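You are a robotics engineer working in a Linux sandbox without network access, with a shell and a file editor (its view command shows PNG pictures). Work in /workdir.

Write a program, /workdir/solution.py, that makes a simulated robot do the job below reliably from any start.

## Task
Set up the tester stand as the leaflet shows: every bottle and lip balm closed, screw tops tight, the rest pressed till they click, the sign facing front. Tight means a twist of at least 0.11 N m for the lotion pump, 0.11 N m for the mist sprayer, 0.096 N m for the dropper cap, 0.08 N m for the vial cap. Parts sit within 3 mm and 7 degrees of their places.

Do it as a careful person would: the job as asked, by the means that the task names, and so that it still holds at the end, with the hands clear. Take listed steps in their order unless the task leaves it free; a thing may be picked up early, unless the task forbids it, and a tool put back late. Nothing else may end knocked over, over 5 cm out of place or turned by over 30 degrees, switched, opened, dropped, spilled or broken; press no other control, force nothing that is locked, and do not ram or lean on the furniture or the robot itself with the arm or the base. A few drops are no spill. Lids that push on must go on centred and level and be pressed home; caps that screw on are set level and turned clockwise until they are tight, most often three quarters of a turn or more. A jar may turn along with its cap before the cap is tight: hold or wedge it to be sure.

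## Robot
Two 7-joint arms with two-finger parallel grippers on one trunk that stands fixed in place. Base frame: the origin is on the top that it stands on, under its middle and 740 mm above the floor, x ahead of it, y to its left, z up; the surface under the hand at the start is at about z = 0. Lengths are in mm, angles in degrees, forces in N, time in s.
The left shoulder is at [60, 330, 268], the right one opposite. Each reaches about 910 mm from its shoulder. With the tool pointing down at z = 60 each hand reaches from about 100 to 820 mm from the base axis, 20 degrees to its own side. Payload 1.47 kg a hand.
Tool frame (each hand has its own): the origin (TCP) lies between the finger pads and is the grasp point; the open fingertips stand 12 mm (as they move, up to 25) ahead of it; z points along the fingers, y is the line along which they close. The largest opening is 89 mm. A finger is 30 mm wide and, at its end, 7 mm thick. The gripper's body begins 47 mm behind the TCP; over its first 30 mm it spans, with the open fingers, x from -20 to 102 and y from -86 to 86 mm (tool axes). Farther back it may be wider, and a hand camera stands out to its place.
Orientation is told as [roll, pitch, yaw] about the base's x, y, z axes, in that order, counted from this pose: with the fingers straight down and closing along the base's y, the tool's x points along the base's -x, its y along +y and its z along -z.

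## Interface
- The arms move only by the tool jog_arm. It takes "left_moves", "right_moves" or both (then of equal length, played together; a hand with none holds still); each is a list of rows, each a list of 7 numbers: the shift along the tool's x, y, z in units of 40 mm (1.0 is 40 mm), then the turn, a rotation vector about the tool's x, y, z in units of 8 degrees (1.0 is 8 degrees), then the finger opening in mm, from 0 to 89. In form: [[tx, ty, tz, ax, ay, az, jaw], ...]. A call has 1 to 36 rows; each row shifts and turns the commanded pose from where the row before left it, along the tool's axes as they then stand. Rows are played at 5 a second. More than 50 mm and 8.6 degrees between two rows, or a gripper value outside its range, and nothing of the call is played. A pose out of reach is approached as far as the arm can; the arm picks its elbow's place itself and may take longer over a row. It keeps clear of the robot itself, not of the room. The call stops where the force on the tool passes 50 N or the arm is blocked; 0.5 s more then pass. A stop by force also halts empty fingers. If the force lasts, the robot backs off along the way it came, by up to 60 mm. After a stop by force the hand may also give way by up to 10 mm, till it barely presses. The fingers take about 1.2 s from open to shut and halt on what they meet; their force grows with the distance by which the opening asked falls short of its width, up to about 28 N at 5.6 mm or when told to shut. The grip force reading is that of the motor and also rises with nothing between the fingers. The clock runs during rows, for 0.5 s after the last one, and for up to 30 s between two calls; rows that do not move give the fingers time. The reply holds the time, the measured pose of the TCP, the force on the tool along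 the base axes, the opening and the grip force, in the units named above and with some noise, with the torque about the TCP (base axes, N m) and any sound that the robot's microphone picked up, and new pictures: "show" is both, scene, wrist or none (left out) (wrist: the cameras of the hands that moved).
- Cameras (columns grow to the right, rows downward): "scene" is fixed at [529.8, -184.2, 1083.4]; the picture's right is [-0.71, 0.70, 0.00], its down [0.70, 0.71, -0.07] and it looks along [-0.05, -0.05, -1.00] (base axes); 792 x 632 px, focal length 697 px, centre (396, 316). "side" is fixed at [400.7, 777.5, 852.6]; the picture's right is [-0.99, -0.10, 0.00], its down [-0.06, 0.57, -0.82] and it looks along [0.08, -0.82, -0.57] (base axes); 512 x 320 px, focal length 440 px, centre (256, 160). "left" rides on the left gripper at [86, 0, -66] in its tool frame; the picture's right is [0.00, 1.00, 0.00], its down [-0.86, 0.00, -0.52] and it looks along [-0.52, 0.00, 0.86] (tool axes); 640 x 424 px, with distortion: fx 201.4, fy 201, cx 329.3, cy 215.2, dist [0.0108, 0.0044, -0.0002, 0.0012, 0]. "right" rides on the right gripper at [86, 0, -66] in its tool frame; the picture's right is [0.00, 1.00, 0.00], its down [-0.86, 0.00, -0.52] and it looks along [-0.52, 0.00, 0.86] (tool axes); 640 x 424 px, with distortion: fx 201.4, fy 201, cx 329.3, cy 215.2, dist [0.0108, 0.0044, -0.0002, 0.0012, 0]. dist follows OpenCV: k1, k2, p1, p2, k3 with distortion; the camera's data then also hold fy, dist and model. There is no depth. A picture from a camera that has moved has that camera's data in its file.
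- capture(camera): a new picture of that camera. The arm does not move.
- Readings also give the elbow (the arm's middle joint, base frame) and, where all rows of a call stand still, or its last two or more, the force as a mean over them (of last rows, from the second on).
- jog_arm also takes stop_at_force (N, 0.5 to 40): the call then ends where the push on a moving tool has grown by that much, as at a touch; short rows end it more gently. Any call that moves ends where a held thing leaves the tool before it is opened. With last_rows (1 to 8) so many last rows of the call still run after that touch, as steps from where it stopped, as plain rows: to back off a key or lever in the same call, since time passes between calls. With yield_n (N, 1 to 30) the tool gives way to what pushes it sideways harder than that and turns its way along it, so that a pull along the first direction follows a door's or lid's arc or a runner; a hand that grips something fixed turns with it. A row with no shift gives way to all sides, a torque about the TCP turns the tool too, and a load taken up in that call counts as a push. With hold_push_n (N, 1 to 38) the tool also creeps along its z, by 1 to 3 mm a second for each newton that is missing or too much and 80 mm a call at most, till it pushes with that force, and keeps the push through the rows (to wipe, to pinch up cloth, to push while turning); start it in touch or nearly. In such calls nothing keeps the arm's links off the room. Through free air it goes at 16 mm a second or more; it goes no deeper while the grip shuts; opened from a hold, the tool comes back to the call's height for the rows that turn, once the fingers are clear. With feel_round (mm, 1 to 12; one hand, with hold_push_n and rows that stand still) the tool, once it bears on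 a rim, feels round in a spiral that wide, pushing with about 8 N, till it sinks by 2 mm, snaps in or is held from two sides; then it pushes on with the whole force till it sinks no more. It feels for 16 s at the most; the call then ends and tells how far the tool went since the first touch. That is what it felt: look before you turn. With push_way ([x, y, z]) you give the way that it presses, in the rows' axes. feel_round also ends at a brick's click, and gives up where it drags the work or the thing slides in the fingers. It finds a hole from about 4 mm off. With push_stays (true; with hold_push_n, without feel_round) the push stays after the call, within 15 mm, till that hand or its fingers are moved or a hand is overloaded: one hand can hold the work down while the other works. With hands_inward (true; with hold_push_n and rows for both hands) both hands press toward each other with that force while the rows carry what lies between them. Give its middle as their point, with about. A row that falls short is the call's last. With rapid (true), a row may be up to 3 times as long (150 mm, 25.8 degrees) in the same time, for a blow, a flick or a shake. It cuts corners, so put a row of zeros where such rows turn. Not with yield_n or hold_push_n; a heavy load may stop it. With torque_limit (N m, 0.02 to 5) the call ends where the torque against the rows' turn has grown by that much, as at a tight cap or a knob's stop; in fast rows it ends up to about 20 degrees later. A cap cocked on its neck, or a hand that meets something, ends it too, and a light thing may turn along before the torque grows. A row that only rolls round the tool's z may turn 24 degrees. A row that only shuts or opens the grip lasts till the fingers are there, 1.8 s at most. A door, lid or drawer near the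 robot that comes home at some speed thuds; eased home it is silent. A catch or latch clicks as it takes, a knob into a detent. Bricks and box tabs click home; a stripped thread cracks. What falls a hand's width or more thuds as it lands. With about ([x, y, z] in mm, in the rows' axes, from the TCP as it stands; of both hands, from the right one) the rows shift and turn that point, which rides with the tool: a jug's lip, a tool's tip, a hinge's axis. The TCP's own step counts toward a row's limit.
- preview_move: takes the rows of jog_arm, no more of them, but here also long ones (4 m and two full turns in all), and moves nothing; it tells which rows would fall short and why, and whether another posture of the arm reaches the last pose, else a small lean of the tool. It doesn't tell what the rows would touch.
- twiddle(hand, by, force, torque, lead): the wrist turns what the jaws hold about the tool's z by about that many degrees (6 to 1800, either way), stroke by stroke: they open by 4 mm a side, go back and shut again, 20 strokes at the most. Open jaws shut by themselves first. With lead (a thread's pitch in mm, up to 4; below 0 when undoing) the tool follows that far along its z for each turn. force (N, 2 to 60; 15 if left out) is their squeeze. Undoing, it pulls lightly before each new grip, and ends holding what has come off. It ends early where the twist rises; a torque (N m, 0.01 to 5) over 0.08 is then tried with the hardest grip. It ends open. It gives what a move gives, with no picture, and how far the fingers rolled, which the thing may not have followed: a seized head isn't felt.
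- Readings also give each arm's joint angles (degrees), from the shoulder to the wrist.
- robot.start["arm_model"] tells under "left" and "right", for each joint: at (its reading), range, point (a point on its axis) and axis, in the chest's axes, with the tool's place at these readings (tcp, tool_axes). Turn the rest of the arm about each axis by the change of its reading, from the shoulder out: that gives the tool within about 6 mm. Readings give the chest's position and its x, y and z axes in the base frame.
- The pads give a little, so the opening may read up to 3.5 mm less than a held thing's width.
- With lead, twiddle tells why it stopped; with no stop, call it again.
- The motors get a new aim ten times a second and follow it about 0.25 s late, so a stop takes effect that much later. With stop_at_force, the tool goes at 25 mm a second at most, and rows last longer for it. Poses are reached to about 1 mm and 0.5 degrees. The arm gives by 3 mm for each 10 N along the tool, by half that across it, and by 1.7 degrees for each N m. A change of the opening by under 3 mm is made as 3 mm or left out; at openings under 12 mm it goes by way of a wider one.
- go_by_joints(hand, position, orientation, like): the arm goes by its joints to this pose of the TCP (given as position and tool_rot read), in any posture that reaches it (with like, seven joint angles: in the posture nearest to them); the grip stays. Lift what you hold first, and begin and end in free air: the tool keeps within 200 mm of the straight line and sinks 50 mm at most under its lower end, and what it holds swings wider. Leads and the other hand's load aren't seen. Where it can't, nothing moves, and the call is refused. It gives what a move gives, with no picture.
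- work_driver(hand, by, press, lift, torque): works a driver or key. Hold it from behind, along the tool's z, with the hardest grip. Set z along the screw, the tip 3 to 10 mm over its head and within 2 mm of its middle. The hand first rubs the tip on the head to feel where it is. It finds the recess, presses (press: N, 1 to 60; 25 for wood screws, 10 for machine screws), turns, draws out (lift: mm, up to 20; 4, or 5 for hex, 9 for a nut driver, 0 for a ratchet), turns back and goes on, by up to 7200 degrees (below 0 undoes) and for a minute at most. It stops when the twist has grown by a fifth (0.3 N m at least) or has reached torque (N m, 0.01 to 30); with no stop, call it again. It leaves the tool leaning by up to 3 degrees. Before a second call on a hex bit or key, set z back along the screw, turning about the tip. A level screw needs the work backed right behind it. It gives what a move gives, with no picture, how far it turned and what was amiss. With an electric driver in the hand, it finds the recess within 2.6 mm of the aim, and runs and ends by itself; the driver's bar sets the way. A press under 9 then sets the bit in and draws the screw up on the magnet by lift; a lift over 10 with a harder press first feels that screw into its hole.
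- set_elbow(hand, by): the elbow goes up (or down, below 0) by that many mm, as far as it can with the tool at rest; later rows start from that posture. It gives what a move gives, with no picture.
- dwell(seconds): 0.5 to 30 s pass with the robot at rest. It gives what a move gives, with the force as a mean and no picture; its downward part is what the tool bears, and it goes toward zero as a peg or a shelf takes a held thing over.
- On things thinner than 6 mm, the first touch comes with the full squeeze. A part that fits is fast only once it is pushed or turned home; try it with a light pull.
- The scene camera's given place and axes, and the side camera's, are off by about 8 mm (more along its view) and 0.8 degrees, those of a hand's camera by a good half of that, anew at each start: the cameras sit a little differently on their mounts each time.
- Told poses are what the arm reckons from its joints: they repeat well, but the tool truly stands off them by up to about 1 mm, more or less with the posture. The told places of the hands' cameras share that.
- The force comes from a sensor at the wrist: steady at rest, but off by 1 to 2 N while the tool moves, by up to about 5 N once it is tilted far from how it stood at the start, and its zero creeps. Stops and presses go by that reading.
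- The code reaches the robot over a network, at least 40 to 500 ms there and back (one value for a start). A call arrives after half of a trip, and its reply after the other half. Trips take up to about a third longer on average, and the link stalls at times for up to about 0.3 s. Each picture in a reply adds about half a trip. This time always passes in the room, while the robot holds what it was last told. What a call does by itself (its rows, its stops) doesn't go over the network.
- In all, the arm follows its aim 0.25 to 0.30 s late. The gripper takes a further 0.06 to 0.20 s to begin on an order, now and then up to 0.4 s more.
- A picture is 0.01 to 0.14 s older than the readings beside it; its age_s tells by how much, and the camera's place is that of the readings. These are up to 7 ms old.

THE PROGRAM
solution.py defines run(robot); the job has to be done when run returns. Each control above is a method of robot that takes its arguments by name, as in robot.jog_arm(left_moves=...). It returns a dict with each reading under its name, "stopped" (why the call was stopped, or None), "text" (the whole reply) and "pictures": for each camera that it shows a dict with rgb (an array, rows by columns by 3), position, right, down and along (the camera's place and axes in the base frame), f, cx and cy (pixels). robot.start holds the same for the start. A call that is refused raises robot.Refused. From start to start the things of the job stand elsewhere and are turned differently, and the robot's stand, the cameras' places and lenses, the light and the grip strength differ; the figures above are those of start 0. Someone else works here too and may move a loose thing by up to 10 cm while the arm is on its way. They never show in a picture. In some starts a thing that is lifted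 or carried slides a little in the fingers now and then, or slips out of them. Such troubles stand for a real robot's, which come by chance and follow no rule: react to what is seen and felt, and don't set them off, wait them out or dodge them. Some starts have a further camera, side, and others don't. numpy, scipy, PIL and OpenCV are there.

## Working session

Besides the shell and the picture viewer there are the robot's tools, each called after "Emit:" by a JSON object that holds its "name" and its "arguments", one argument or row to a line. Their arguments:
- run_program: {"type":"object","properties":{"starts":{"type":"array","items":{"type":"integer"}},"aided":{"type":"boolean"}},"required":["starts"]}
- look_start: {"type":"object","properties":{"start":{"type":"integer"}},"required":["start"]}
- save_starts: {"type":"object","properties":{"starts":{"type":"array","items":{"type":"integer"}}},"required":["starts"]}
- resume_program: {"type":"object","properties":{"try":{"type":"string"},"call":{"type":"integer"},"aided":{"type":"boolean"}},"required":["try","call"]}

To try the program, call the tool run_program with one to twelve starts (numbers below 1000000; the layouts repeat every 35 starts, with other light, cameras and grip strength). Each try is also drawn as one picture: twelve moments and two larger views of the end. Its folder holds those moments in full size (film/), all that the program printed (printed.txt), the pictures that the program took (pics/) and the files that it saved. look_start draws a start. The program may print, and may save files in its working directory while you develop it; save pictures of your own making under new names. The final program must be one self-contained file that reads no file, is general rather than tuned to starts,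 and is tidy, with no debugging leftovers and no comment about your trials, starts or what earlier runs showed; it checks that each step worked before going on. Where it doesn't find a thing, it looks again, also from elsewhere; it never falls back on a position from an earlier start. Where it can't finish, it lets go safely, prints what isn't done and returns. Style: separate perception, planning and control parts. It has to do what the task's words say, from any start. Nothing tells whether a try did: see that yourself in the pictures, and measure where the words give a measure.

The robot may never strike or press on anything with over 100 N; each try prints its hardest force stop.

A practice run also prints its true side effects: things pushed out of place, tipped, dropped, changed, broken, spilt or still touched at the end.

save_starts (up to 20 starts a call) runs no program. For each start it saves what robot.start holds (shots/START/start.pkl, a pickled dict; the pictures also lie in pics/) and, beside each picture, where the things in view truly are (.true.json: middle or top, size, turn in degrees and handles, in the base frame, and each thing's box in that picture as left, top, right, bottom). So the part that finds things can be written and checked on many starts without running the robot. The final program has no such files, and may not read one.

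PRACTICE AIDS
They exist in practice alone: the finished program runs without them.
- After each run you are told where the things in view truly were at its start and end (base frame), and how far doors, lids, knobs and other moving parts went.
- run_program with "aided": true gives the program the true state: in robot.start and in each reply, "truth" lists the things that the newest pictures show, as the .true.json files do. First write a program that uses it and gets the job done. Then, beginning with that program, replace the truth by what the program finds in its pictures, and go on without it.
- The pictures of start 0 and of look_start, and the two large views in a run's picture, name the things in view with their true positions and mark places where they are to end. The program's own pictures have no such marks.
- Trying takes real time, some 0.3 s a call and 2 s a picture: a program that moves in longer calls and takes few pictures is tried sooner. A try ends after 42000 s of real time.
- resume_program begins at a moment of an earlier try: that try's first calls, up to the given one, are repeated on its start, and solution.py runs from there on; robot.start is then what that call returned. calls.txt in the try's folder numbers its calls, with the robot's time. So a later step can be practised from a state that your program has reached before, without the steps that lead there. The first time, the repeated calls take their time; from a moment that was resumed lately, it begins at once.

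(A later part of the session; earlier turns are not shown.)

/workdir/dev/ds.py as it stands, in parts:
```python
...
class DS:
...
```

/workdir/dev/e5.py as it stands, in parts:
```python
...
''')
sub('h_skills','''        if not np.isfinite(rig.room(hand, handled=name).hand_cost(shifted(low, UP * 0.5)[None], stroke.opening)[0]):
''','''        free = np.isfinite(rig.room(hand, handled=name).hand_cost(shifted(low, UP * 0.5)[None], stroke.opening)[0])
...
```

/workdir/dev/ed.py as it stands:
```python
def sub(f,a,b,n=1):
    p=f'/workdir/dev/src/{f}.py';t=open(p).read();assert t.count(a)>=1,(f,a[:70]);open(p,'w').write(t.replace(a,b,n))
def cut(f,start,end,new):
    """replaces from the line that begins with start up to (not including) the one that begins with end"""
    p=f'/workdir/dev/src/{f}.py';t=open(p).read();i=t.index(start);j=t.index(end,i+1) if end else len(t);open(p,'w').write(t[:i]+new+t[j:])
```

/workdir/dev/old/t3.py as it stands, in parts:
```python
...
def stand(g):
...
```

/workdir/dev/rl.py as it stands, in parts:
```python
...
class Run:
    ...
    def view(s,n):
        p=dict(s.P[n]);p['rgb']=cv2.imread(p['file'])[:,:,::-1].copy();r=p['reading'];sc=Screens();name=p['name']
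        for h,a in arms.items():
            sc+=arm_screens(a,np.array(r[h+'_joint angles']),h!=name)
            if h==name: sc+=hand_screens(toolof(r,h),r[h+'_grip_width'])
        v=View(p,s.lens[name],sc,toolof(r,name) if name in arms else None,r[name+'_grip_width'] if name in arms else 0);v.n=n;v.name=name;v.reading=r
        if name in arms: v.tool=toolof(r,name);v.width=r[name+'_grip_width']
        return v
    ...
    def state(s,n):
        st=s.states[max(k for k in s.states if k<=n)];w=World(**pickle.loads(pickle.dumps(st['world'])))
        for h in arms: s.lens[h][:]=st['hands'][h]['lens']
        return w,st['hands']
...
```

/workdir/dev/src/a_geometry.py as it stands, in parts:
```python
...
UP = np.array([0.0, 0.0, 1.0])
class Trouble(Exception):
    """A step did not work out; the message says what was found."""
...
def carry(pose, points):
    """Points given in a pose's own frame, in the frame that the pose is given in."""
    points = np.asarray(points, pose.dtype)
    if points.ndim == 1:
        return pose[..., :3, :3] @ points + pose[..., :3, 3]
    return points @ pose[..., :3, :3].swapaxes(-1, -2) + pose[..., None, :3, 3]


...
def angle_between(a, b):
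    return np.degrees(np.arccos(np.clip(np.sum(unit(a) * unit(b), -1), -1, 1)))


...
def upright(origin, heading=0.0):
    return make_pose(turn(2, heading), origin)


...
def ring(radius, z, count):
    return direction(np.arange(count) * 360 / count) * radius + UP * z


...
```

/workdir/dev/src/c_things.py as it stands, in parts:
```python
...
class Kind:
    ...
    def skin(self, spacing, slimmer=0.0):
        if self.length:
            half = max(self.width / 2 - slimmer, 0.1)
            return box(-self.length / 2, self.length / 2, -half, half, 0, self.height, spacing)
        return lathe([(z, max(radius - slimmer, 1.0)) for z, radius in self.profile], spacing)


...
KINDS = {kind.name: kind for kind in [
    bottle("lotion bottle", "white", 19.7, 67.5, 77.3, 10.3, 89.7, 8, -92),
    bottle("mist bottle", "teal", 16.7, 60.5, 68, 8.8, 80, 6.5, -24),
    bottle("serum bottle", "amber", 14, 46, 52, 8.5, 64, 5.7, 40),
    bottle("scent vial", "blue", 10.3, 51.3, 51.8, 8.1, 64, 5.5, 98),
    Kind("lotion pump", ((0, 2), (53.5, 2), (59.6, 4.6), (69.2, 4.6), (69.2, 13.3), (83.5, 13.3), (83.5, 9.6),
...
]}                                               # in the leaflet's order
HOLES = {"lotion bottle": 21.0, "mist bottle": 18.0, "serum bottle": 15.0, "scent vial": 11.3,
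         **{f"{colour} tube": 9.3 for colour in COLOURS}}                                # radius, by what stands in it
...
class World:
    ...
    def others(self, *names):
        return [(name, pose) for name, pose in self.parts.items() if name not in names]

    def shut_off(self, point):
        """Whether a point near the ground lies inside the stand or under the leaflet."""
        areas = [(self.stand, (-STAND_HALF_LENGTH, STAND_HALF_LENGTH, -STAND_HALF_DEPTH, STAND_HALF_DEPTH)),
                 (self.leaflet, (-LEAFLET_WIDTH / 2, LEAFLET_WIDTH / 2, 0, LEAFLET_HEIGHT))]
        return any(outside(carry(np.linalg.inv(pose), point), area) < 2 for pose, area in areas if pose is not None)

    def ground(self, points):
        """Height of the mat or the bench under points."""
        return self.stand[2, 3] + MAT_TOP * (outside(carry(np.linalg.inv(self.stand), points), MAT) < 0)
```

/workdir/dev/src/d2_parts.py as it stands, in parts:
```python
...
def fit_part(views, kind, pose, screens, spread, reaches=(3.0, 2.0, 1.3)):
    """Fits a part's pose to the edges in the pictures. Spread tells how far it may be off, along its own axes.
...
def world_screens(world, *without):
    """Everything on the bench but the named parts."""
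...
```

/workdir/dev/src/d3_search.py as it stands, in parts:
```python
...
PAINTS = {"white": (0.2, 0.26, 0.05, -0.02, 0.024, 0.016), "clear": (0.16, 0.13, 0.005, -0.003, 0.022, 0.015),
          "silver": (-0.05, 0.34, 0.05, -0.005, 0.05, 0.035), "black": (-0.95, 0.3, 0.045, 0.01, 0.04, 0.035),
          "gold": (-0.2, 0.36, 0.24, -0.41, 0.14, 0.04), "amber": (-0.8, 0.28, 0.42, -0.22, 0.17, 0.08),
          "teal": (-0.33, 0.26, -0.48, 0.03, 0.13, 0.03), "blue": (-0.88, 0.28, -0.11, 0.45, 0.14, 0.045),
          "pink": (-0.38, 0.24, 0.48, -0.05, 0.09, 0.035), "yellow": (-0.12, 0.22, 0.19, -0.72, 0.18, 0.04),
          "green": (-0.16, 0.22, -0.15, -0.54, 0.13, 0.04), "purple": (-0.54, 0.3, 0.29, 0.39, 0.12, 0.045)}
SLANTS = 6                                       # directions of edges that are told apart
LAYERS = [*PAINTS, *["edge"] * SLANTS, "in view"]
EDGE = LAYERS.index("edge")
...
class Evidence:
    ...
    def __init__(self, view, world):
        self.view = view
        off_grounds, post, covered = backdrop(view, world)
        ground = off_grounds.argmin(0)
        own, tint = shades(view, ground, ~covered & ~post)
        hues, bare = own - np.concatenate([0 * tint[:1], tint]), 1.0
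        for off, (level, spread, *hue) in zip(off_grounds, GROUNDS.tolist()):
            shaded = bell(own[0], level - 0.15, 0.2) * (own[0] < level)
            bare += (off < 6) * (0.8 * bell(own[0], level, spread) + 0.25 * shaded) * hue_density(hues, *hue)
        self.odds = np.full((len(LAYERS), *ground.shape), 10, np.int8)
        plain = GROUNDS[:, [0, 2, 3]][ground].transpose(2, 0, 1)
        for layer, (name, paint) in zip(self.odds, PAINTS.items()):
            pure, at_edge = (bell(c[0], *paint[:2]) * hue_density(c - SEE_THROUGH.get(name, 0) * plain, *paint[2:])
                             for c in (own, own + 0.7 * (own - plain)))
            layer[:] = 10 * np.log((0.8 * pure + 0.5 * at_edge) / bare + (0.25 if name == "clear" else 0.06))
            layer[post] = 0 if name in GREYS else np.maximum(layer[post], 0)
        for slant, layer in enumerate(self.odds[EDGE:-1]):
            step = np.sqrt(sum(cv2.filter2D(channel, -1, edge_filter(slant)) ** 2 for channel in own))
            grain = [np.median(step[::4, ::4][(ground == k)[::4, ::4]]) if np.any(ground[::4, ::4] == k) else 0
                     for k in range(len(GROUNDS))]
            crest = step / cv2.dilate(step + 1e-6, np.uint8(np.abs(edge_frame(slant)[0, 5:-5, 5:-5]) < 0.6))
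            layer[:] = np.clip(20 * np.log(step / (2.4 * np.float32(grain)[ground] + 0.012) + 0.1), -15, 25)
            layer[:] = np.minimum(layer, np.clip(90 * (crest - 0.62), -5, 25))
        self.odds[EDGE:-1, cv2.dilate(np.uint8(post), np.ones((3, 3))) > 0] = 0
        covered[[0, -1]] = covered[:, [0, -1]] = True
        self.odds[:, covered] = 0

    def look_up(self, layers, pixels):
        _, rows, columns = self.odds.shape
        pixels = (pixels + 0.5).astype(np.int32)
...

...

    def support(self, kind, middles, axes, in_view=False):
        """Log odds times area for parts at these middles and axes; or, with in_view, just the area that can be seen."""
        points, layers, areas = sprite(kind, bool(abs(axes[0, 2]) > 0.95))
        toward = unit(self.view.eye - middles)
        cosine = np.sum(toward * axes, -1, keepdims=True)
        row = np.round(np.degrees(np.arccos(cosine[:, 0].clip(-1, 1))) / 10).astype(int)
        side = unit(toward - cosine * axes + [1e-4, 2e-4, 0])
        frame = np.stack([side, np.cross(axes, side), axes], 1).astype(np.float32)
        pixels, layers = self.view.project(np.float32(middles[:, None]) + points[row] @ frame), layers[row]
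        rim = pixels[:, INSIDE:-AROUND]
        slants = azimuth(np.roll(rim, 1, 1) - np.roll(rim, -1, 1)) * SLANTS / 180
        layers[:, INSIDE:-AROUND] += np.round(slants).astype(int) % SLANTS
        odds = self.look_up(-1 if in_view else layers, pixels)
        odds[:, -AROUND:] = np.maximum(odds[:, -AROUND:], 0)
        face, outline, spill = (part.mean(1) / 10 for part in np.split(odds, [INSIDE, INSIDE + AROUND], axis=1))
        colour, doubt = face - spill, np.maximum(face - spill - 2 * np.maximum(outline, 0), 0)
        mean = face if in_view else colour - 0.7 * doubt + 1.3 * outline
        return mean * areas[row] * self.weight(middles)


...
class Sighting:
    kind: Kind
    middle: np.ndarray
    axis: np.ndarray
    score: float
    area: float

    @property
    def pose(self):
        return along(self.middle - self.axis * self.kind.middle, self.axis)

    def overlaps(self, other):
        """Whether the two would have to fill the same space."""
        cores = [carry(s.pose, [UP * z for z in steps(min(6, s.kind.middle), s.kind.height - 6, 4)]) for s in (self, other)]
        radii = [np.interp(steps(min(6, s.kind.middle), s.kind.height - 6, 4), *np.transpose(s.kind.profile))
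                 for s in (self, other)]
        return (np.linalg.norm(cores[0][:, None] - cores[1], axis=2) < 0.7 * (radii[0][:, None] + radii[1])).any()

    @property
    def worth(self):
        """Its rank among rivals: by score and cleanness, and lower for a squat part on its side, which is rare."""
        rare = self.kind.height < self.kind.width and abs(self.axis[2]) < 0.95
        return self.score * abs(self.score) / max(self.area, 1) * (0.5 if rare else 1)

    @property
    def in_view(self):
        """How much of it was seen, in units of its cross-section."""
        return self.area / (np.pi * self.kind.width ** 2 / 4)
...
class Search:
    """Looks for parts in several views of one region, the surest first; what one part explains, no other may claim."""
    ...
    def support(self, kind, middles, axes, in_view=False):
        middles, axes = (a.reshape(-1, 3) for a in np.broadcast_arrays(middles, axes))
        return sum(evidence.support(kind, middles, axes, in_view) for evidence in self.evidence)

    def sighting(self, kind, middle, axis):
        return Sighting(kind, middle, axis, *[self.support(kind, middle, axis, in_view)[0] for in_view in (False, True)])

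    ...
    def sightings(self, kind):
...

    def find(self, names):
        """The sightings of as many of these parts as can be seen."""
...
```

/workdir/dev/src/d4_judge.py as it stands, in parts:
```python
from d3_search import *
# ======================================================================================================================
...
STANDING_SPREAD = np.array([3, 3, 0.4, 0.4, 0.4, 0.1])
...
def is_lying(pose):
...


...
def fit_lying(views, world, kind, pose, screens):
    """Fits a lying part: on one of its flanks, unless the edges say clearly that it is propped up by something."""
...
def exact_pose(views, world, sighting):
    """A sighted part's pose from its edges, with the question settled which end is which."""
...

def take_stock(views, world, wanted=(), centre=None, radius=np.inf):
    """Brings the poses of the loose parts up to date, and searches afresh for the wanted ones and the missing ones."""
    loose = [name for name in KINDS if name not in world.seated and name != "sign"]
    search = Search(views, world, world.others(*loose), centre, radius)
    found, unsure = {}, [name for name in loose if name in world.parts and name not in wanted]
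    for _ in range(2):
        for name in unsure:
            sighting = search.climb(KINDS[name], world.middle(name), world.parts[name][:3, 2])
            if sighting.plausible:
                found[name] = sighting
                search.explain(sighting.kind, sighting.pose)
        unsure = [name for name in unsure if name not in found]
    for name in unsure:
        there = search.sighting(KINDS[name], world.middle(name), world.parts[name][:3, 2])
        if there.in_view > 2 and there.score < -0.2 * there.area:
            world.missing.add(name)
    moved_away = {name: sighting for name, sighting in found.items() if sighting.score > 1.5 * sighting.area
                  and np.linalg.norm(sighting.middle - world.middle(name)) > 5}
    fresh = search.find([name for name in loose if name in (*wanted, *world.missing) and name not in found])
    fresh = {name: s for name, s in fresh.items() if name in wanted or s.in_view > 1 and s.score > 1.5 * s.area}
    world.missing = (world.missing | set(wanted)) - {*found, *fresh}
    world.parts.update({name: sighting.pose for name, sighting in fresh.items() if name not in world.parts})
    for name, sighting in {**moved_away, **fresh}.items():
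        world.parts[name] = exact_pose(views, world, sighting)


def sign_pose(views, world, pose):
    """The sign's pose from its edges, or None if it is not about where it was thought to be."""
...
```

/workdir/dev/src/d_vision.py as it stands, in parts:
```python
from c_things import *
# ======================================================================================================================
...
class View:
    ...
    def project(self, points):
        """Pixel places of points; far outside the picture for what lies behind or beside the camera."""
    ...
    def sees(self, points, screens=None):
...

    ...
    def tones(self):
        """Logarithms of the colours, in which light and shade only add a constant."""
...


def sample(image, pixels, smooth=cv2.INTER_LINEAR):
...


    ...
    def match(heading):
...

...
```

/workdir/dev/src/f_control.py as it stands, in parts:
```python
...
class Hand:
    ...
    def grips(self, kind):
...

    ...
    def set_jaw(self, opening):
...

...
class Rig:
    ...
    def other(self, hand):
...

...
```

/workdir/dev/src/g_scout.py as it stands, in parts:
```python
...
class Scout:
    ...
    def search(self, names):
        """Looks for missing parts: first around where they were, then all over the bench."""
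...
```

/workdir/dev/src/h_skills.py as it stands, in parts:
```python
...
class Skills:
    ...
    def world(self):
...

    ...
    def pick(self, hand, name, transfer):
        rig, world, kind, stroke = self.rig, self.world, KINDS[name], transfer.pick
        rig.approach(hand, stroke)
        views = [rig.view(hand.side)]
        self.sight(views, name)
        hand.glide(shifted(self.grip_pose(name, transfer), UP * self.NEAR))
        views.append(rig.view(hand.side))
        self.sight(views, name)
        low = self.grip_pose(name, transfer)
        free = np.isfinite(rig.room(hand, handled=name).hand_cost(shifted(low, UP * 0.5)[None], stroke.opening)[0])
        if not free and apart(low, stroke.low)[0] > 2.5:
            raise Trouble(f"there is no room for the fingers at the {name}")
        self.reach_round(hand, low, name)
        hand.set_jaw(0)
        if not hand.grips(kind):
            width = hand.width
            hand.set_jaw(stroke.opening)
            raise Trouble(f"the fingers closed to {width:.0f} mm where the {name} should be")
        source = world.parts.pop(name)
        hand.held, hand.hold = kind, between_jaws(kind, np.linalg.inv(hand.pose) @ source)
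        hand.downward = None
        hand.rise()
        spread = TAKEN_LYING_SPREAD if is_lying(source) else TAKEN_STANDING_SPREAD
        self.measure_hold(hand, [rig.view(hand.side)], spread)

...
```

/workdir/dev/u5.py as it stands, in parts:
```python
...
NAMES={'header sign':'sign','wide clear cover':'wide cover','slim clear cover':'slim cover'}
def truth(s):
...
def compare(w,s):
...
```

```bash
cd /workdir/dev; cat > mk_surveys.py <<'E'
"""caches the calibrated survey views of runs: python mk_surveys.py RUNDIR..."""
from rl import *
os.makedirs('surv',exist_ok=True)
for run in sys.argv[1:]:
    R=Run(run);i=next(i for i,l in enumerate(R.log) if l.startswith('CALIBRATE'));ns=[int(m[1]) for l in R.log[:i] if (m:=re.match(r'#(\d+) pic',l))]
    w,H=R.state(ns[-1]+2);pickle.dump((run,ns,ns[-1]+2),open(f'surv/{run}.pkl','wb'))
E
cat > a1.py <<'E'
from u5 import *
for run in sys.argv[1:]:
    s=int(run.split('start')[1]);R=Run(run);i=next(i for i,l in enumerate(R.log) if l.startswith('CALIBRATE'));ns=[int(m[1]) for l in R.log[:i] if (m:=re.match(r'#(\d+) pic',l))]
    w,H=R.state(ns[-1]+2);V=[R.view(n) for n in ns];inv=np.linalg.inv(w.stand);T=truth(s)
    grey=['wide cover','slim cover','vial cap','roller insert'];old=dict(w.parts)
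    S=Search(V,w,w.others(*grey));w.parts={}
    print(run,[(t['name'],carry(inv,t['centre']).round().tolist(),t['tilt']) for t in T if NAMES.get(t['name'],t['name']) in grey])
    for n in grey:
        L=sorted([x for x in S.sightings(KINDS[n]) if x.score>0.3*x.area and x.in_view>.35],key=lambda x:-x.worth)
        print('  ',n,' | '.join(f'{carry(inv,x.middle)[:2].round().astype(int)} t{angle_between(x.axis,UP):.0f} {x.score/x.area:.2f} w{x.worth:.0f}' for x in L[:6]))
E
python a1.py 031_start1 031_start8 031_start2 031_start5
```

```text
031_start1 [('wide clear cover', [183.0, -93.0, 22.0], 0), ('slim clear cover', [382.0, -120.0, 11.0], 90), ('roller insert', [346.0, 100.0, 15.0], 90), ('vial cap', [428.0, 17.0, 11.0], 90)]
   wide cover [184 -93] t0 3.13 w15775 | [ 383 -124] t87 2.91 w11466 | [ 383 -124] t93 2.72 w10093 | [349 103] t180 1.50 w3336 | [ 382 -122] t0 2.35 w2899 | [ 383 -121] t180 1.78 w2814
   slim cover [184 -92] t0 4.30 w22679 | [ 383 -121] t104 3.99 w18364 | [ 382 -121] t90 3.69 w15515 | [ 384 -122] t0 3.73 w5296 | [ 381 -121] t180 2.25 w3537 | [430  15] t90 1.14 w2744
   vial cap [ 383 -120] t100 5.03 w26588 | [ 384 -121] t74 4.72 w23733 | [428  18] t82 2.39 w11554 | [ 383 -120] t0 3.38 w10671 | [427  16] t98 2.26 w10421 | [ 382 -120] t180 2.58 w6458
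   roller insert [348 100] t83 4.01 w14590 | [347 100] t83 3.14 w8871 | [ 379 -117] t108 2.09 w2108 | [ 380 -116] t90 2.00 w1936 | [432  13] t90 1.57 w1916 | [432  12] t90 1.30 w1306
031_start8 [('wide clear cover', [166.0, -114.0, 22.0], 0), ('slim clear cover', [338.0, -136.0, 19.0], 90), ('roller insert', [406.0, 120.0, 8.0], 90), ('vial cap', [249.0, -130.0, 19.0], 90)]
   wide cover [ 164 -114] t0 2.59 w8063 | [ 334 -137] t82 1.73 w4038 | [ 250 -132] t112 1.60 w3853 | [ 250 -132] t68 1.52 w3464 | [ 335 -137] t101 1.54 w3190 | [411 120] t180 1.67 w2955
   slim cover [ 165 -113] t0 4.48 w18136 | [ 337 -140] t101 1.92 w4129 | [409 120] t180 2.21 w3965 | [ 245 -132] t90 1.64 w3353 | [ 336 -140] t79 1.64 w3203 | [ 245 -132] t90 1.51 w2894
   vial cap [ 246 -129] t85 2.88 w10800 | [ 248 -130] t95 2.84 w10438 | [ 340 -136] t90 1.99 w4147 | [ 250 -128] t0 1.12 w1356 | [ 339 -137] t90 0.57 w369 | [ 249 -128] t180 0.54 w312
   roller insert [405 121] t97 5.22 w20264 | [405 121] t83 4.21 w13693 | [ 249 -131] t104 2.77 w3845 | [ 250 -131] t86 2.60 w3405 | [ 331 -141] t126 2.58 w2995 | [ 334 -140] t61 0.87 w366
031_start2 [('wide clear cover', [207.0, -123.0, 22.0], 0), ('slim clear cover', [206.0, -1.0, 19.0], 90), ('roller insert', [378.0, 119.0, 8.0], 90), ('vial cap', [397.0, -141.0, 11.0], 90)]
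   wide cover [ 206 -125] t0 2.34 w6083 | [205  -2] t93 1.07 w3289 | [206  -3] t87 1.04 w3154 | [375 121] t180 1.09 w1472 | [204   0] t180 0.64 w714 | [ 206 -134] t180 0.65 w490
   slim cover [ 206 -123] t0 3.57 w11066 | [203   0] t96 1.81 w8547 | [203   0] t84 1.70 w7566 | [379 121] t180 1.69 w2677 | [205  -5] t180 0.63 w531 | [207   0] t0 0.54 w389
   vial cap [ 400 -143] t82 4.26 w9566 | [ 398 -143] t93 2.47 w3317 | [-208  292] t103 4.12 w2787 | [-208  294] t82 3.71 w2334 | [ 399 -137] t0 0.96 w493 | [208   1] t85 0.36 w347
   roller insert [378 119] t101 5.53 w23260 | [377 118] t86 3.74 w10735 | [ 397 -147] t72 4.07 w3537 | [ 395 -147] t90 3.16 w2171 | [205  -3] t65 1.04 w1097 | [203  -4] t101 0.79 w617
031_start5 [('wide clear cover', [404.0, 52.0, 14.0], 0), ('slim clear cover', [312.0, -114.0, 19.0], 90), ('roller insert', [353.0, 78.0, 15.0], 90), ('vial cap', [288.0, 61.0, 19.0], 90)]
   wide cover [403  51] t0 6.01 w43158 | [403  52] t101 2.40 w12897 | [403  52] t76 2.23 w11476 | [ 311 -117] t84 2.20 w8535 | [287  62] t98 1.69 w7739 | [288  63] t82 1.60 w6984
   slim cover [ 315 -113] t101 3.98 w21555 | [ 315 -113] t79 3.95 w21095 | [401  50] t0 3.52 w11314 | [404  52] t90 2.33 w11081 | [405  53] t90 2.22 w9890 | [354  77] t180 2.14 w4966
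   vial cap [402  51] t0 4.63 w39866 | [402  51] t180 3.54 w22963 | [287  62] t95 1.84 w8259 | [289  63] t85 1.84 w8167 | [407  53] t82 1.69 w5587 | [405  52] t90 1.66 w5498
   roller insert [352  78] t115 4.94 w21262 | [352  79] t72 4.08 w14464 | [285  64] t94 2.58 w6300 | [287  65] t94 2.13 w4243 | [411  48] t90 1.71 w2205 | [411  49] t83 1.44 w1584
```

```bash
cd /workdir/dev; sed -n 1,85p src/d2_parts.py; grep -n "def \|^class " src/d_vision.py; ls ../runs | grep -E "^02[0-9]" | tr '\n' ' '
```

```text
from d_vision import *
# ======================================================================================================================
# PERCEPTION: the exact pose of a part, from its edges
# ======================================================================================================================

STOUTNESS_SPREAD = 0.25


def part_screens(kind, pose, shrink=0.0):
    if kind.length:
        return Screens([(pose, (-kind.length / 2 + shrink, -kind.width / 2 + shrink, shrink),
                         (kind.length / 2 - shrink, kind.width / 2 - shrink, kind.height - shrink))])
    return Screens(rods=[(*carry(pose, [UP * (z0 + shrink), UP * (z1 - shrink)]), min(r0, r1) - shrink)
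                         for (z0, r0), (z1, r1) in zip(kind.profile, kind.profile[1:]) if z1 - z0 > 1.5])


def part_outline(kind, pose, eye, spacing):
    """Points and tangents, in the part's frame, on the edges that it shows to a camera at eye."""
    eye = carry(np.linalg.inv(pose), eye)
    if kind.length:
        half, face = kind.length / 2, np.sign(eye[1]) * kind.width / 2
        sides = [line_outline((x, face, 14), (x, face, kind.height), 3 * spacing) for x in (-half, half)]
        ends = [line_outline((x, -1, kind.height), (x, 1, kind.height), spacing / 3) for x in (-half, half)]
        return joined([*sides, *ends, rectangle_outline(-half, half, -face, face, kind.height, 3 * spacing)])
    edges = [circle_outline(UP * z, radius, int(2 * np.pi * radius / spacing) + 4) for z, radius in kind.rims]
    for (z0, r0), (z1, r1) in zip(kind.profile, kind.profile[1:]):
        cosine = (r0 + (r1 - r0) * (eye[2] - z0) / (z1 - z0)) / np.hypot(*eye[:2]) if z1 - z0 > 2 else 1
        if abs(cosine) < 0.98:
            spokes = direction(azimuth(eye) + np.degrees(np.arccos(cosine)) * np.array([-1, 1]))
            edges += [line_outline(spoke * r0 + UP * z0, spoke * r1 + UP * z1, spacing) for spoke in spokes]
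    points, tangents = joined(edges)
    shown = ~part_screens(kind, np.eye(4), 0.3).hide(eye, points)
    return points[shown], tangents[shown]


def nudged(kind, pose, change):
    """A part's pose after a shift and a turn (a rotation vector in degrees) about its middle, along its own axes."""
    middle = UP * kind.middle
    axes = cv2.Rodrigues(np.radians(change[3:]))[0]
    return pose @ make_pose(axes, middle + change[:3] - axes @ middle)


@dataclass
class Fit:
    pose: np.ndarray
    share: float                                 # of the edges in view that lie where the pose puts them
    near: float                                  # the share that lies at least close to there
    count: int                                   # of edge points in view
    doubt: float                                 # standard error of the part's middle, mm


def fit_part(views, kind, pose, screens, spread, reaches=(3.0, 2.0, 1.3)):
    """Fits a part's pose to the edges in the pictures. Spread tells how far it may be off, along its own axes.

    Blur and glare make a part look a little stouter or slimmer; that is fitted too, lest it be taken for distance.
    """
    x, spread = np.zeros(7), np.r_[spread, 0.0 if kind.length else STOUTNESS_SPREAD] + 1e-3

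    def residuals(change):
        stouter = [(view, points + change[6] * unit(points * [1, 1, 0]), *edges) for view, points, *edges in matches]
        return misfit(stouter, nudged(kind, pose, change[:6]))

    for reach in reaches:
        now, matches, looked = nudged(kind, pose, x[:6]), [], 0
        for view in views:
            pixel = np.linalg.norm(view.eye - carry(now, UP * kind.middle)) / view.focal[0]
            points, tangents = part_outline(kind, now, view.eye, 2 * pixel)
            seen = view.distinct(carry(now, points), screens)
            matches.append(match_edges(view, now, points[seen], tangents[seen], reach, FAINTEST_EDGE))
            looked += len(seen)
        x, information = settle(residuals, x, 0.4 * reach, lambda change: 2 * change / spread, rounds=2)
    doubt = 2 * np.sqrt(np.linalg.eigvalsh(np.linalg.inv(information)[:3, :3])[-1])
    share, near = (np.sum(np.abs(residuals(x)) < pixels) / max(looked, 1) for pixels in (0.7, 1.2))
    return Fit(nudged(kind, pose, x[:6]), share, near, looked, doubt)


def best_fit(views, kind, pose, screens, spread, changes):
    """Fits a part from several changes of a pose, and returns the fit that most edges agree with."""
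    fits = [fit_part(views, kind, nudged(kind, pose, np.array(change, float)), screens, spread) for change in changes]
    return max(fits, key=lambda fit: fit.share)


def world_screens(world, *without):
    """Everything on the bench but the named parts."""
    return sum((part_screens(KINDS[name], pose) for name, pose in world.others(*without)), bench_screens(world))
11:class Screens:
17:    def __add__(self, other):
20:    def hide(self, eye, points):
43:def hand_screens(tool, opening):
54:def arm_screens(arm, joints, with_hand):
59:def post_screens(world, margin):
64:def bench_screens(world, margin=-0.5, posts=True):
78:class View:
84:    def __init__(self, picture, lens, screens, tool=None, opening=0.0):
93:    def in_tool_frame(self):
100:    def eye(self):
103:    def project(self, points):
116:    def rays(self, pixels):
125:    def frames(self, pixels):
129:    def sees(self, points, screens=None):
134:    def distinct(self, points, screens):
140:    def slopes(self):
145:    def tones(self):
150:def sample(image, pixels, smooth=cv2.INTER_LINEAR):
157:def warmth(view):
163:def find_edges(view, points, tangents, reach):
185:def match_edges(view, pose, points, tangents, reach, faintest):
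192:def edge_support(view, outlines, tangents):
201:def misfit(matches, pose):
207:def circle_outline(centre, radius, count):
212:def line_outline(a, b, spacing):
219:def rectangle_outline(x0, x1, y0, y1, z, spacing):
224:def joined(outlines):
228:def settle(residuals, start, scale, priors, rounds=3):
238:        def stacked(at):
253:def spot_stand(views):
266:    def match(heading):
280:def stand_outline():
297:def finger_outline():
306:def moved(pose, change):
311:def fit_stand(views, stand, screens, spread=(3, 3, 0.7, 0.5), reaches=(2.5, 1.5), lenses=()):
322:    def adopt(values):
327:    def residuals(values):
343:def lens_from_fingers(views):
353:def fit_stand_afresh(views, stand, screens, lenses):
371:def find_board(views, maps, stand, width, height, slope, start, searches):
383:    def scores(poses, step):
400:def find_leaflet(views, stand):
406:def find_sign(views, stand):
020_start0 020_start12 020_start2 020_start20 020_start21 020_start30 021_start0 022_start0 023_start0 024_start1 024_start2 024_start3 024_start4 024_start5 024_start8 025_start8 026_start8 027_start8 028_start8 029_start5 
```

```bash
cd /workdir/dev; cat ds.py | head -40; cat > sv.py <<'E'
"""Development only: survey views of any run -> (views, world without parts, truth, start)"""
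from u5 import *
from ds import DS
def survey_of(run):
    s=int(run.split('start')[1])
    if run.startswith('020'):
        D=DS(run);w=D.world;w.parts={'sign':w.stand@upright([0,119.5,8])};return [v for v in D.survey if v.name!='scene'],w,truth(s),s
    R=Run(run);i=next(i for i,l in enumerate(R.log) if l.startswith('CALIBRATE'));ns=[int(m[1]) for l in R.log[:i] if (m:=re.match(r'#(\d+) pic',l))]
    w,H=R.state(ns[-1]+2);w.parts={'sign':w.parts['sign']};return [R.view(n) for n in ns],w,truth(s),s
E
cat > a1.py <<'E'
from sv import *
grey=['wide cover','slim cover','vial cap']
def darkness(views,w,kind,pose):
    out=[]
    sc=world_screens(w,*grey)
    for v in views:
        sk=carry(pose,kind.skin(1.2,1.5));seen=v.sees(sk,sc)
        around=carry(pose,UP*kind.middle)+ring(26,0,24);around[:,2]=w.ground(around);sa=v.sees(around,sc)
        if seen.mean()>0.7 and sa.sum()>8:
            t=v.tones().mean(2);a=sample(t,v.project(sk[seen]));g=np.percentile(sample(t,v.project(around[sa])),60)
            out.append((np.percentile(a,12)-g,(250/np.linalg.norm(v.eye-pose[:3,3]))**2))
    out=np.array(out);return np.average(out[:,0],weights=out[:,1]) if len(out) else np.nan
for run in sys.argv[1:]:
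    V,w,T,s=survey_of(run);inv=np.linalg.inv(w.stand)
    S=Search(V,w,w.others());S0=S.find([n for n in KINDS if n not in grey+['sign']]);w.parts.update({n:x.pose for n,x in S0.items()})
    sights={n:S.sightings(KINDS[n]) for n in grey}
    for t in T:
        n0=NAMES.get(t['name'],t['name'])
        if n0 not in grey: continue
        row=[]
        for n in grey:
            L=[x for x in sights[n] if np.linalg.norm(x.middle-t['centre'])<14]
            if not L: row.append('      -      ');continue
            x=max(L,key=lambda x:x.worth);k=KINDS[n];sc=world_screens(w,n)
            f=fit_lying(V,w,k,x.pose,sc) if is_lying(x.pose) else fit_part(V,k,x.pose,sc,STANDING_SPREAD)
            row.append(f't{angle_between(x.axis,UP):3.0f} w{x.worth/1000:4.1f} s{f.share:.2f} d{darkness(V,w,k,f.pose):5.2f}')
        print(f'{s:2d} {n0[:4]} t{t["tilt"]:3d} {"mat" if w.ground(np.array(t["centre"]))>4 else "wood"}',' | '.join(row),flush=True)
E
(python a1.py 031_start{0,1,2,3,4,5} > /tmp/o1 2>&1 & python a1.py 031_start{8,13} 020_start{12,20,21,30} > /tmp/o2 2>&1; wait); cat /tmp/o1 /tmp/o2 | sort -k2,2 -s; sed -n 140,149p src/d_vision.py
```

```text
"""Development only: datasets with calibration."""
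from harness import *
from d_vision import *
from mont import mont
import ast
arms={h:Arm(h) for h in('left','right')}
NAMES={'header sign':'sign','wide clear cover':'wide cover','slim clear cover':'slim cover'}
def mkview(p,lens):
    r=p['reading'];sc=Screens();name=p['name']
    for h,a in arms.items():
        q=np.array(r[h+'_joint angles']);sc+=arm_screens(a,q,h!=name)
        if h==name: sc+=hand_screens(make_pose(Rotation.from_euler("xyz",r[h+'_tool_rot'],degrees=True).as_matrix()@tool_axes(180.,0.),r[h+'_position']),r[h+'_grip_width'])
    v=View(p,lens[name],sc);v.n=p['n'];v.name=name;v.reading=r;return v
class DS:
    def __init__(s,run,verbose=False):
        P=load(run);s.lens={c:np.zeros(10) for c in('left','right','scene','side')};s.all=[mkview(p,s.lens) for p in P];s.run=run
        s.first=[v for v in s.all if v.n==0];n=[v.n for v in s.all if v.name=='scene' and v.n>0][0]
        s.survey=[v for v in s.all if 0<v.n<=n];s.close=[v for v in s.all if v.n>n]
        s.truth=json.load(open(f"/workdir/shots/{int(run.split('start')[1])%35}/pics/000_scene.true.json"))['things']
        for v in s.all:
            for t in v.reading.get('truth',[]):
                if all(np.linalg.norm(np.array(t['centre'])-u['centre'])>8 for u in s.truth): s.truth.append(t)
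        for t in s.truth: t['name']=NAMES.get(t['name'],t['name'])
        f=f'/tmp/cal_{run}.pkl'
        if os.path.exists(f):
            st,lf,L=pickle.load(open(f,'rb'))
            for c in L: s.lens[c][:]=L[c]
        else:
            t=time.time();hv=[v for v in s.survey if v.name!='scene'];st=spot_stand(hv)
            st,share=fit_stand(hv,st,Screens(),(15,15,.3,2),(10,7,5,3,2,1.5),[s.lens["left"],s.lens["right"]])
            lf=find_leaflet(hv,st)
            print(run,'stand',st[:3,3].round(2).tolist(),azimuth(st[:3,0]).round(2),'share',round(share,2),f'{time.time()-t:.1f}s','leaf',(np.linalg.inv(st)@lf)[:2,3],azimuth((np.linalg.inv(st)@lf)[:3,0]).round(1));print('   L',s.lens['left'],'R',s.lens['right'])
            pickle.dump((st,lf,s.lens),open(f,'wb'))
        s.world=World(st,lf);s.inv=np.linalg.inv(st)
    def S(s,*u): return carry(s.world.stand,np.array(u,float))
    def view(s,n): return [v for v in s.all if v.n==n][0]
def draw(v,pts,scale=1,centre=None,size=None,col=(0,0,255),im=None):
    c=np.array(v.rgb.shape[1::-1])/2-.5 if centre is None else v.project(centre);size=v.rgb.shape[1::-1] if size is None else (size,size)
    if im is None: im=cv2.resize(cv2.getRectSubPix(v.rgb[:,:,::-1].copy(),size,tuple(map(float,c))),None,fx=scale,fy=scale,interpolation=cv2.INTER_CUBIC)
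    for u in ((v.project(pts) if pts.shape[-1]==3 else pts)-c+np.array(size)/2)*scale-.5:
    V,w,T,s=survey_of(run);inv=np.linalg.inv(w.stand)
            ~~~~~~~~~^^^^^
                                           ~~~~~~~~~~~~~~~~~~~~~~~~~~~~~~~~~~~~~~~~~~~~~~~~~^^^
  File "/workdir/dev/a1.py", line 14, in <module>
  File "/workdir/dev/ds.py", line 17, in __init__
  File "/workdir/dev/sv.py", line 7, in survey_of
Traceback (most recent call last):
IndexError: list index out of range
 0 slim t 90 wood t 84 w30.6 s0.62 d-0.09 | t 90 w65.6 s0.81 d 0.04 | t 90 w48.8 s0.65 d 0.00
 1 slim t 90 wood t 87 w11.5 s0.44 d-0.08 | t104 w18.4 s0.81 d 0.05 | t100 w26.6 s0.62 d 0.04
 2 slim t 90 mat t 93 w 3.3 s0.51 d-0.06 | t 96 w 8.5 s0.59 d-0.06 | t 85 w 0.3 s0.42 d-0.12
 3 slim t 90 mat t 82 w 7.2 s0.64 d-0.06 | t101 w13.8 s0.55 d-0.00 | t 85 w 4.4 s0.46 d-0.09
 4 slim t 90 mat t180 w 2.9 s0.45 d-0.05 | t 90 w24.6 s0.74 d-0.04 | t 87 w 8.8 s0.76 d-0.06
 5 slim t 90 mat t 84 w 8.5 s0.46 d-0.04 | t101 w21.6 s0.62 d-0.04 | t  0 w 2.2 s0.49 d-0.23
 8 slim t 90 mat t 82 w 4.0 s0.58 d-0.09 | t101 w 4.1 s0.64 d-0.03 | t 90 w 4.1 s0.50 d-0.12
13 slim t 90 wood t 96 w23.9 s0.44 d-0.03 | t 96 w45.0 s0.71 d 0.11 | t 95 w37.0 s0.56 d 0.10
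12 slim t 90 mat t 82 w 9.4 s0.54 d-0.06 | t 96 w 6.5 s0.54 d-0.01 | t 82 w 1.8 s0.57 d-0.02
20 slim t 90 mat t 90 w16.1 s0.42 d-0.12 | t 90 w16.8 s0.51 d-0.05 | t 85 w10.4 s0.38 d-0.03
21 slim t 90 wood t 98 w 9.0 s0.41 d-0.02 | t 90 w14.6 s0.49 d 0.02 | t 93 w20.9 s0.45 d 0.01
 0 vial t 90 mat t 79 w 5.3 s0.59 d-0.29 | t180 w 0.4 s0.52 d-0.22 | t 90 w 6.5 s0.56 d-0.20
 1 vial t 90 wood t 90 w 1.5 s0.51 d-0.29 | t 90 w 2.7 s0.70 d-0.35 | t 82 w11.6 s0.55 d-0.51
 2 vial t 90 wood t180 w 0.4 s0.27 d-0.08 | t  0 w 0.2 s0.45 d-0.48 | t 82 w 9.6 s0.93 d-0.18
 3 vial t 90 wood       -       |       -       | t 85 w15.2 s0.68 d-0.79
 4 vial t 90 mat t180 w 0.1 s0.41 d-0.35 |       -       | t 90 w15.4 s0.68 d-0.40
 5 vial t 90 mat t 98 w 7.7 s0.54 d-0.32 | t101 w 2.5 s0.39 d-0.25 | t 95 w 8.3 s0.44 d-0.29
 8 vial t 90 mat t112 w 3.9 s0.50 d-0.27 | t 90 w 3.4 s0.71 d-0.23 | t 85 w10.8 s0.93 d-0.30
13 vial t 90 mat t 87 w 4.4 s0.46 d-0.19 | t 90 w 3.0 s0.59 d-0.21 | t 93 w 5.0 s0.64 d-0.21
12 vial t 90 mat t 84 w 2.1 s0.48 d-0.35 | t 90 w 4.0 s0.61 d-0.25 | t 80 w10.5 s0.64 d-0.35
20 vial t 90 mat       -       |       -       | t 69 w 9.4 s0.39 d-0.52
21 vial t109 wood       -       |       -       | t 95 w 4.6 s0.45 d-0.51
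 0 wide t  0 mat t  0 w27.9 s0.78 d-0.07 | t  0 w27.5 s0.65 d-0.07 | t  0 w12.5 s0.70 d-0.02
 1 wide t  0 mat t  0 w15.8 s0.80 d-0.12 | t  0 w22.7 s0.62 d-0.12 | t  0 w 2.7 s0.55 d-0.08
 2 wide t  0 mat t  0 w 6.1 s0.76 d-0.18 | t  0 w11.1 s0.69 d-0.19 |       -      
 3 wide t  0 mat t  0 w37.9 s0.79 d-0.07 | t  0 w13.7 s0.62 d-0.08 | t  0 w 6.1 s0.56 d-0.03
 4 wide t  0 mat t  0 w31.4 s0.85 d-0.01 | t107 w11.5 s0.38 d-0.03 | t  0 w 8.7 s0.55 d 0.00
 5 wide t  0 wood t  0 w43.2 s0.76 d-0.01 | t  0 w11.3 s0.56 d-0.00 | t  0 w39.9 s0.57 d 0.01
 8 wide t  0 mat t  0 w 8.1 s0.66 d-0.13 | t  0 w18.1 s0.65 d-0.14 |       -      
13 wide t  0 mat t  0 w65.1 s0.84 d 0.01 | t  0 w19.7 s0.44 d 0.06 | t  0 w 8.8 s0.37 d 0.07
12 wide t  0 mat t  0 w14.7 s0.75 d 0.01 | t  0 w 6.8 s0.62 d 0.04 | t 90 w 2.6 s0.42 d-0.05
20 wide t 90 wood t 87 w28.8 s0.51 d-0.10 | t 93 w28.8 s0.55 d-0.06 | t 95 w20.8 s0.52 d-0.07
21 wide t  0 mat t  0 w14.6 s0.51 d-0.09 | t  0 w 9.4 s0.49 d-0.07 | t  0 w 1.8 s0.49 d-0.07
    def slopes(self):
        """How fast the colours change down the picture, and across it."""
        image = cv2.GaussianBlur(np.sqrt(self.rgb + np.float32(20)), (0, 0), 0.8)
        return [cv2.Sobel(image, cv2.CV_32F, k, 1 - k) / 8 for k in (0, 1)]

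    def tones(self):
        """Logarithms of the colours, in which light and shade only add a constant."""
        return np.log(self.rgb.astype(np.float32) + 12)
```

```bash
cd /workdir/dev; python - <<'E'
from ed import *
sub('d3_search','''LAYERS = [*PAINTS, *["edge"] * SLANTS, "in view"]''','''LAYERS = [*PAINTS, *["edge"] * SLANTS, "in view", "dark"]''')
sub('d3_search','''enumerate(self.odds[EDGE:-1]):''','''enumerate(self.odds[EDGE:EDGE + SLANTS]):''')
sub('d3_search','''        self.odds[EDGE:-1, cv2.dilate(np.uint8(post), np.ones((3, 3))) > 0] = 0
''','''        self.odds[EDGE:EDGE + SLANTS, cv2.dilate(np.uint8(post), np.ones((3, 3))) > 0] = 0
        self.odds[LAYERS.index("dark")] *= (own[0] < plain[0] - 0.18) & ~post
''')
sub('d3_search','''    def support(self, kind, middles, axes, in_view=False):
        """Log odds times area for parts at these middles and axes; or, with in_view, just the area that can be seen."""''','''    def support(self, kind, middles, axes, only=""):
        """Log odds times area for parts at these middles and axes; or only their area that is "in view" or "dark"."""''')
sub('d3_search','''odds = self.look_up(-1 if in_view else layers, pixels)''','''odds = self.look_up(LAYERS.index(only) if only else layers, pixels)''')
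sub('d3_search','''mean = face if in_view else''','''mean = face if only else''')
sub('d3_search','''    score: float
    area: float
''','''    score: float
    area: float
    dark: float                                  # the part of that area that is darker than the ground
''')
sub('d3_search','''    def support(self, kind, middles, axes, in_view=False):''','''    def support(self, kind, middles, axes, only=""):''')
sub('d3_search','''evidence.support(kind, middles, axes, in_view) for''','''evidence.support(kind, middles, axes, only) for''')
sub('d3_search','''        return Sighting(kind, middle, axis, *[self.support(kind, middle, axis, in_view)[0] for in_view in (False, True)])''','''        return Sighting(kind, middle, axis, *[self.support(kind, middle, axis, only)[0] for only in ("", *LAYERS[-2:])])''')
E
grep -n "LAYERS\[\|EDGE" src/d4_judge.py src/g_scout.py; cat > a1.py <<'E'
from sv import *
grey=['wide cover','slim cover','vial cap']
for run in sys.argv[1:]:
    V,w,T,s=survey_of(run);inv=np.linalg.inv(w.stand)
    S=Search(V,w,w.others());S0=S.find([n for n in KINDS if n not in grey+['sign']]);w.parts.update({n:x.pose for n,x in S0.items()})
    sights={n:S.sightings(KINDS[n]) for n in grey}
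    for t in T:
        n0=NAMES.get(t['name'],t['name'])
        if n0 not in grey: continue
        row=[]
        for n in grey:
            L=[x for x in sights[n] if np.linalg.norm(x.middle-t['centre'])<14]
            if not L: row.append('      -      ');continue
            x=max(L,key=lambda x:x.worth)
            row.append(f't{angle_between(x.axis,UP):3.0f} w{x.worth/1000:4.1f} d{x.dark/x.area:5.2f}')
        print(f'{s:2d} {n0[:4]} t{t["tilt"]:3d} {"mat " if w.ground(np.array(t["centre"]))>4 else "wood"}',' | '.join(row),flush=True)
E
(python a1.py 031_start{0,1,2,3,4,5} > /tmp/o1 2>&1 & python a1.py 031_start{8,13} 020_start{12,20,21} > /tmp/o2 2>&1; wait); cat /tmp/o1 /tmp/o2 | sort -k2,2 -s; grep -h -B3 "^HOLD" ../runs/031_start{0,1,3,4,8,13}/out.txt > /dev/null; for s in 0 1 4 5 8 13; do awk '/^STEP/{n=$2" "$3} /^HOLD/{if(n~/cover/)print n,w} {if(match($0,/ w[0-9.]+ g/))w=substr($0,RSTART+2,RLENGTH-4)}' ../runs/031_start$s/out.txt | sort | uniq -c | tr '\n' ';'; echo; done
```

```text
 0 slim t 90 wood t 84 w30.6 d 0.02 | t 90 w65.6 d 0.00 | t 90 w48.8 d 0.01
 1 slim t 90 wood t 87 w11.5 d 0.04 | t104 w18.4 d 0.02 | t100 w26.6 d 0.00
 2 slim t 90 mat  t 93 w 3.3 d 0.00 | t 96 w 8.5 d 0.00 | t 85 w 0.3 d 0.00
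 3 slim t 90 mat  t 82 w 7.2 d 0.00 | t101 w13.8 d 0.00 | t 85 w 4.4 d 0.05
 4 slim t 90 mat  t180 w 2.9 d 0.10 | t 90 w24.6 d 0.00 | t 87 w 8.8 d 0.00
 5 slim t 90 mat  t 84 w 8.5 d 0.01 | t101 w21.6 d 0.05 | t  0 w 2.2 d 0.07
 8 slim t 90 mat  t 82 w 4.0 d 0.01 | t101 w 4.1 d 0.00 | t 90 w 4.1 d 0.00
13 slim t 90 wood t 96 w23.9 d 0.00 | t 96 w45.0 d 0.00 | t 95 w37.0 d 0.00
12 slim t 90 mat  t 82 w 9.4 d 0.00 | t 96 w 6.5 d 0.00 | t 82 w 1.8 d 0.00
20 slim t 90 mat  t 90 w16.1 d 0.03 | t 90 w16.8 d 0.02 | t 85 w10.4 d 0.01
21 slim t 90 wood t 98 w 9.0 d 0.02 | t 90 w14.6 d 0.02 | t 93 w20.9 d 0.01
 0 vial t 90 mat  t 79 w 5.3 d 0.19 | t180 w 0.4 d 0.15 | t 90 w 6.5 d 0.23
 1 vial t 90 wood t 90 w 1.5 d 0.12 | t 90 w 2.7 d 0.11 | t 82 w11.6 d 0.13
 2 vial t 90 wood t180 w 0.4 d 0.09 | t  0 w 0.2 d 0.05 | t 82 w 9.6 d 0.15
 3 vial t 90 wood       -       |       -       | t 85 w15.2 d 0.39
 4 vial t 90 mat  t180 w 0.1 d 0.25 |       -       | t 90 w15.4 d 0.15
 5 vial t 90 mat  t 98 w 7.7 d 0.17 | t101 w 2.5 d 0.17 | t 95 w 8.3 d 0.18
 8 vial t 90 mat  t112 w 3.9 d 0.22 | t 90 w 3.4 d 0.20 | t 85 w10.8 d 0.21
13 vial t 90 mat  t 87 w 4.4 d 0.13 | t 90 w 3.0 d 0.11 | t 93 w 5.0 d 0.15
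12 vial t 90 mat  t 84 w 2.1 d 0.26 | t 90 w 4.0 d 0.27 | t 80 w10.5 d 0.30
20 vial t 90 mat        -       |       -       | t 69 w 9.4 d 0.29
21 vial t109 wood       -       |       -       | t 95 w 4.6 d 0.37
 0 wide t  0 mat  t  0 w27.9 d 0.00 | t  0 w27.5 d 0.00 | t  0 w12.5 d 0.03
 1 wide t  0 mat  t  0 w15.8 d 0.00 | t  0 w22.7 d 0.00 | t  0 w 2.7 d 0.04
 2 wide t  0 mat  t  0 w 6.1 d 0.00 | t  0 w11.1 d 0.00 |       -      
 3 wide t  0 mat  t  0 w37.9 d 0.00 | t  0 w13.7 d 0.00 | t  0 w 6.1 d 0.00
 4 wide t  0 mat  t  0 w31.4 d 0.00 | t107 w11.5 d 0.01 | t  0 w 8.7 d 0.00
 5 wide t  0 wood t  0 w43.2 d 0.00 | t  0 w11.3 d 0.00 | t  0 w39.9 d 0.00
 8 wide t  0 mat  t  0 w 8.1 d 0.00 | t  0 w18.1 d 0.00 |       -      
13 wide t  0 mat  t  0 w65.1 d 0.00 | t  0 w19.7 d 0.00 | t  0 w 8.8 d 0.00
12 wide t  0 mat  t  0 w14.7 d 0.00 | t  0 w 6.8 d 0.00 | t 90 w 2.6 d 0.00
20 wide t 90 wood t 87 w28.8 d 0.03 | t 93 w28.8 d 0.04 | t 95 w20.8 d 0.03
21 wide t  0 mat  t  0 w14.6 d 0.02 | t  0 w 9.4 d 0.00 | t  0 w 1.8 d 0.02
      3 slim cover 20.8;      3 slim cover 21.3;      1 slim cover 21.6;
      3 slim cover 21.2;      4 slim cover 21.5;     13 wide cover 24.1;      5 wide cover 24.4;

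      3 slim cover 20.7;      4 slim cover 21.1;      4 wide cover 24.2;      5 wide cover 24.6;
      4 slim cover 20.8;      4 slim cover 21.2;      4 wide cover 24.4;
      3 slim cover 21.6;      5 wide cover 24.0;     20 wide cover 24.3;
```

```bash
cd /workdir/dev; python - <<'E'
from ed import *
cut('d3_search','''    @property
    def worth(self):''','''    @property
    def in_view''','''    @property
    def worth(self):
        """Its rank among rivals: by score and cleanness, and lower for a squat part on its side, which is rare.

        Metal shows dark streaks, which clear plastic does not.
        """
        rare = self.kind.height < self.kind.width and abs(self.axis[2]) < 0.95
        streaks = (self.dark / max(self.area, 1) - 0.08) / 0.06
        likeness = {"silver": 0.5 + streaks, "clear": 0.5 - streaks}.get(self.kind.paints[-1][1], 1)
        likeness = np.clip(likeness, 0.1, 1) if len(self.kind.paints) == 1 else 1
        return self.score * abs(self.score) / max(self.area, 1) * likeness * (0.5 if rare else 1)

''')
sub('d4_judge','''def take_stock(''','''def tell_covers_apart(views, world):
    """Swaps the two clear covers if the edges say that each has the other's size."""
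    screens, shares = world_screens(world, *COVERS), {}
    for name, twin in (COVERS, COVERS[::-1]):
        for place in (name, twin):
            kind, pose = KINDS[name], world.parts[place]
            shares[name, place] = (fit_lying(views, world, kind, pose, screens) if is_lying(pose)
                                   else fit_part(views, kind, pose, screens, STANDING_SPREAD)).share
    if shares[COVERS] + shares[COVERS[::-1]] > sum(shares[name, name] for name in COVERS):
        world.swap(*COVERS)


def take_stock(''')
sub('d4_judge','''        world.parts[name] = exact_pose(views, world, sighting)
''','''        world.parts[name] = exact_pose(views, world, sighting)
    if set(COVERS) <= set(fresh):
        tell_covers_apart(views, world)
''')
sub('c_things','''HOLES = {''','''COVERS = ("wide cover", "slim cover")
HOLES = {''')
sub('c_things','''    def shut_off(''','''    def swap(self, a, b):
        """Notes that two parts were taken for each other."""
        self.parts = {{a: b, b: a}.get(name, name): pose for name, pose in self.parts.items()}
        self.missing = {{a: b, b: a}.get(name, name) for name in self.missing}

    def shut_off(''')
sub('h_skills','''        if not hand.grips(kind):
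            width = hand.width
            hand.set_jaw(stroke.opening)
''','''        felt = min(set(COVERS) - world.seated, key=lambda cover: abs(KINDS[cover].width - hand.width), default=name)
        if name in COVERS and felt != name and hand.grips(KINDS[felt]):
            world.swap(*COVERS)
            hand.set_jaw(stroke.opening)
            raise Trouble(f"the {name} turns out to be the {felt}")
        if not hand.grips(kind):
            width = hand.width
            hand.set_jaw(stroke.opening)
''')
E
cat > a1.py <<'E'
from sv import *
for run in sys.argv[1:]:
    V,w,T,s=survey_of(run);t=time.process_time();take_stock(V,w,[n for n in KINDS if n!='sign'])
    print(run,f'{time.process_time()-t:.0f}s',w.missing,[x for x in compare(w,s) if not re.search(r':[34]mm \ddeg',x)],flush=True)
E
cp a1.py tsv.py; (python a1.py 031_start{0,1,2,3,4,5} > /tmp/o1 2>&1 & python a1.py 031_start{8,13} 020_start{12,20,21} > /tmp/o2 2>&1; wait); cat /tmp/o1 /tmp/o2
```

```text
031_start0 32s set() []
031_start1 30s set() []
031_start2 31s set() []
031_start3 30s set() []
031_start4 29s set() []
031_start5 32s set() []
031_start8 32s set() []
031_start13 29s set() []
020_start12 31s set() ['roller insert:3mm 59deg']
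020_start20 33s set() ['roller insert:3mm 19deg', 'vial cap:5mm 0deg']
020_start21 32s set() ['dropper cap:6mm 0deg', 'roller insert:4mm 44deg', 'vial cap:8mm 19deg']
```

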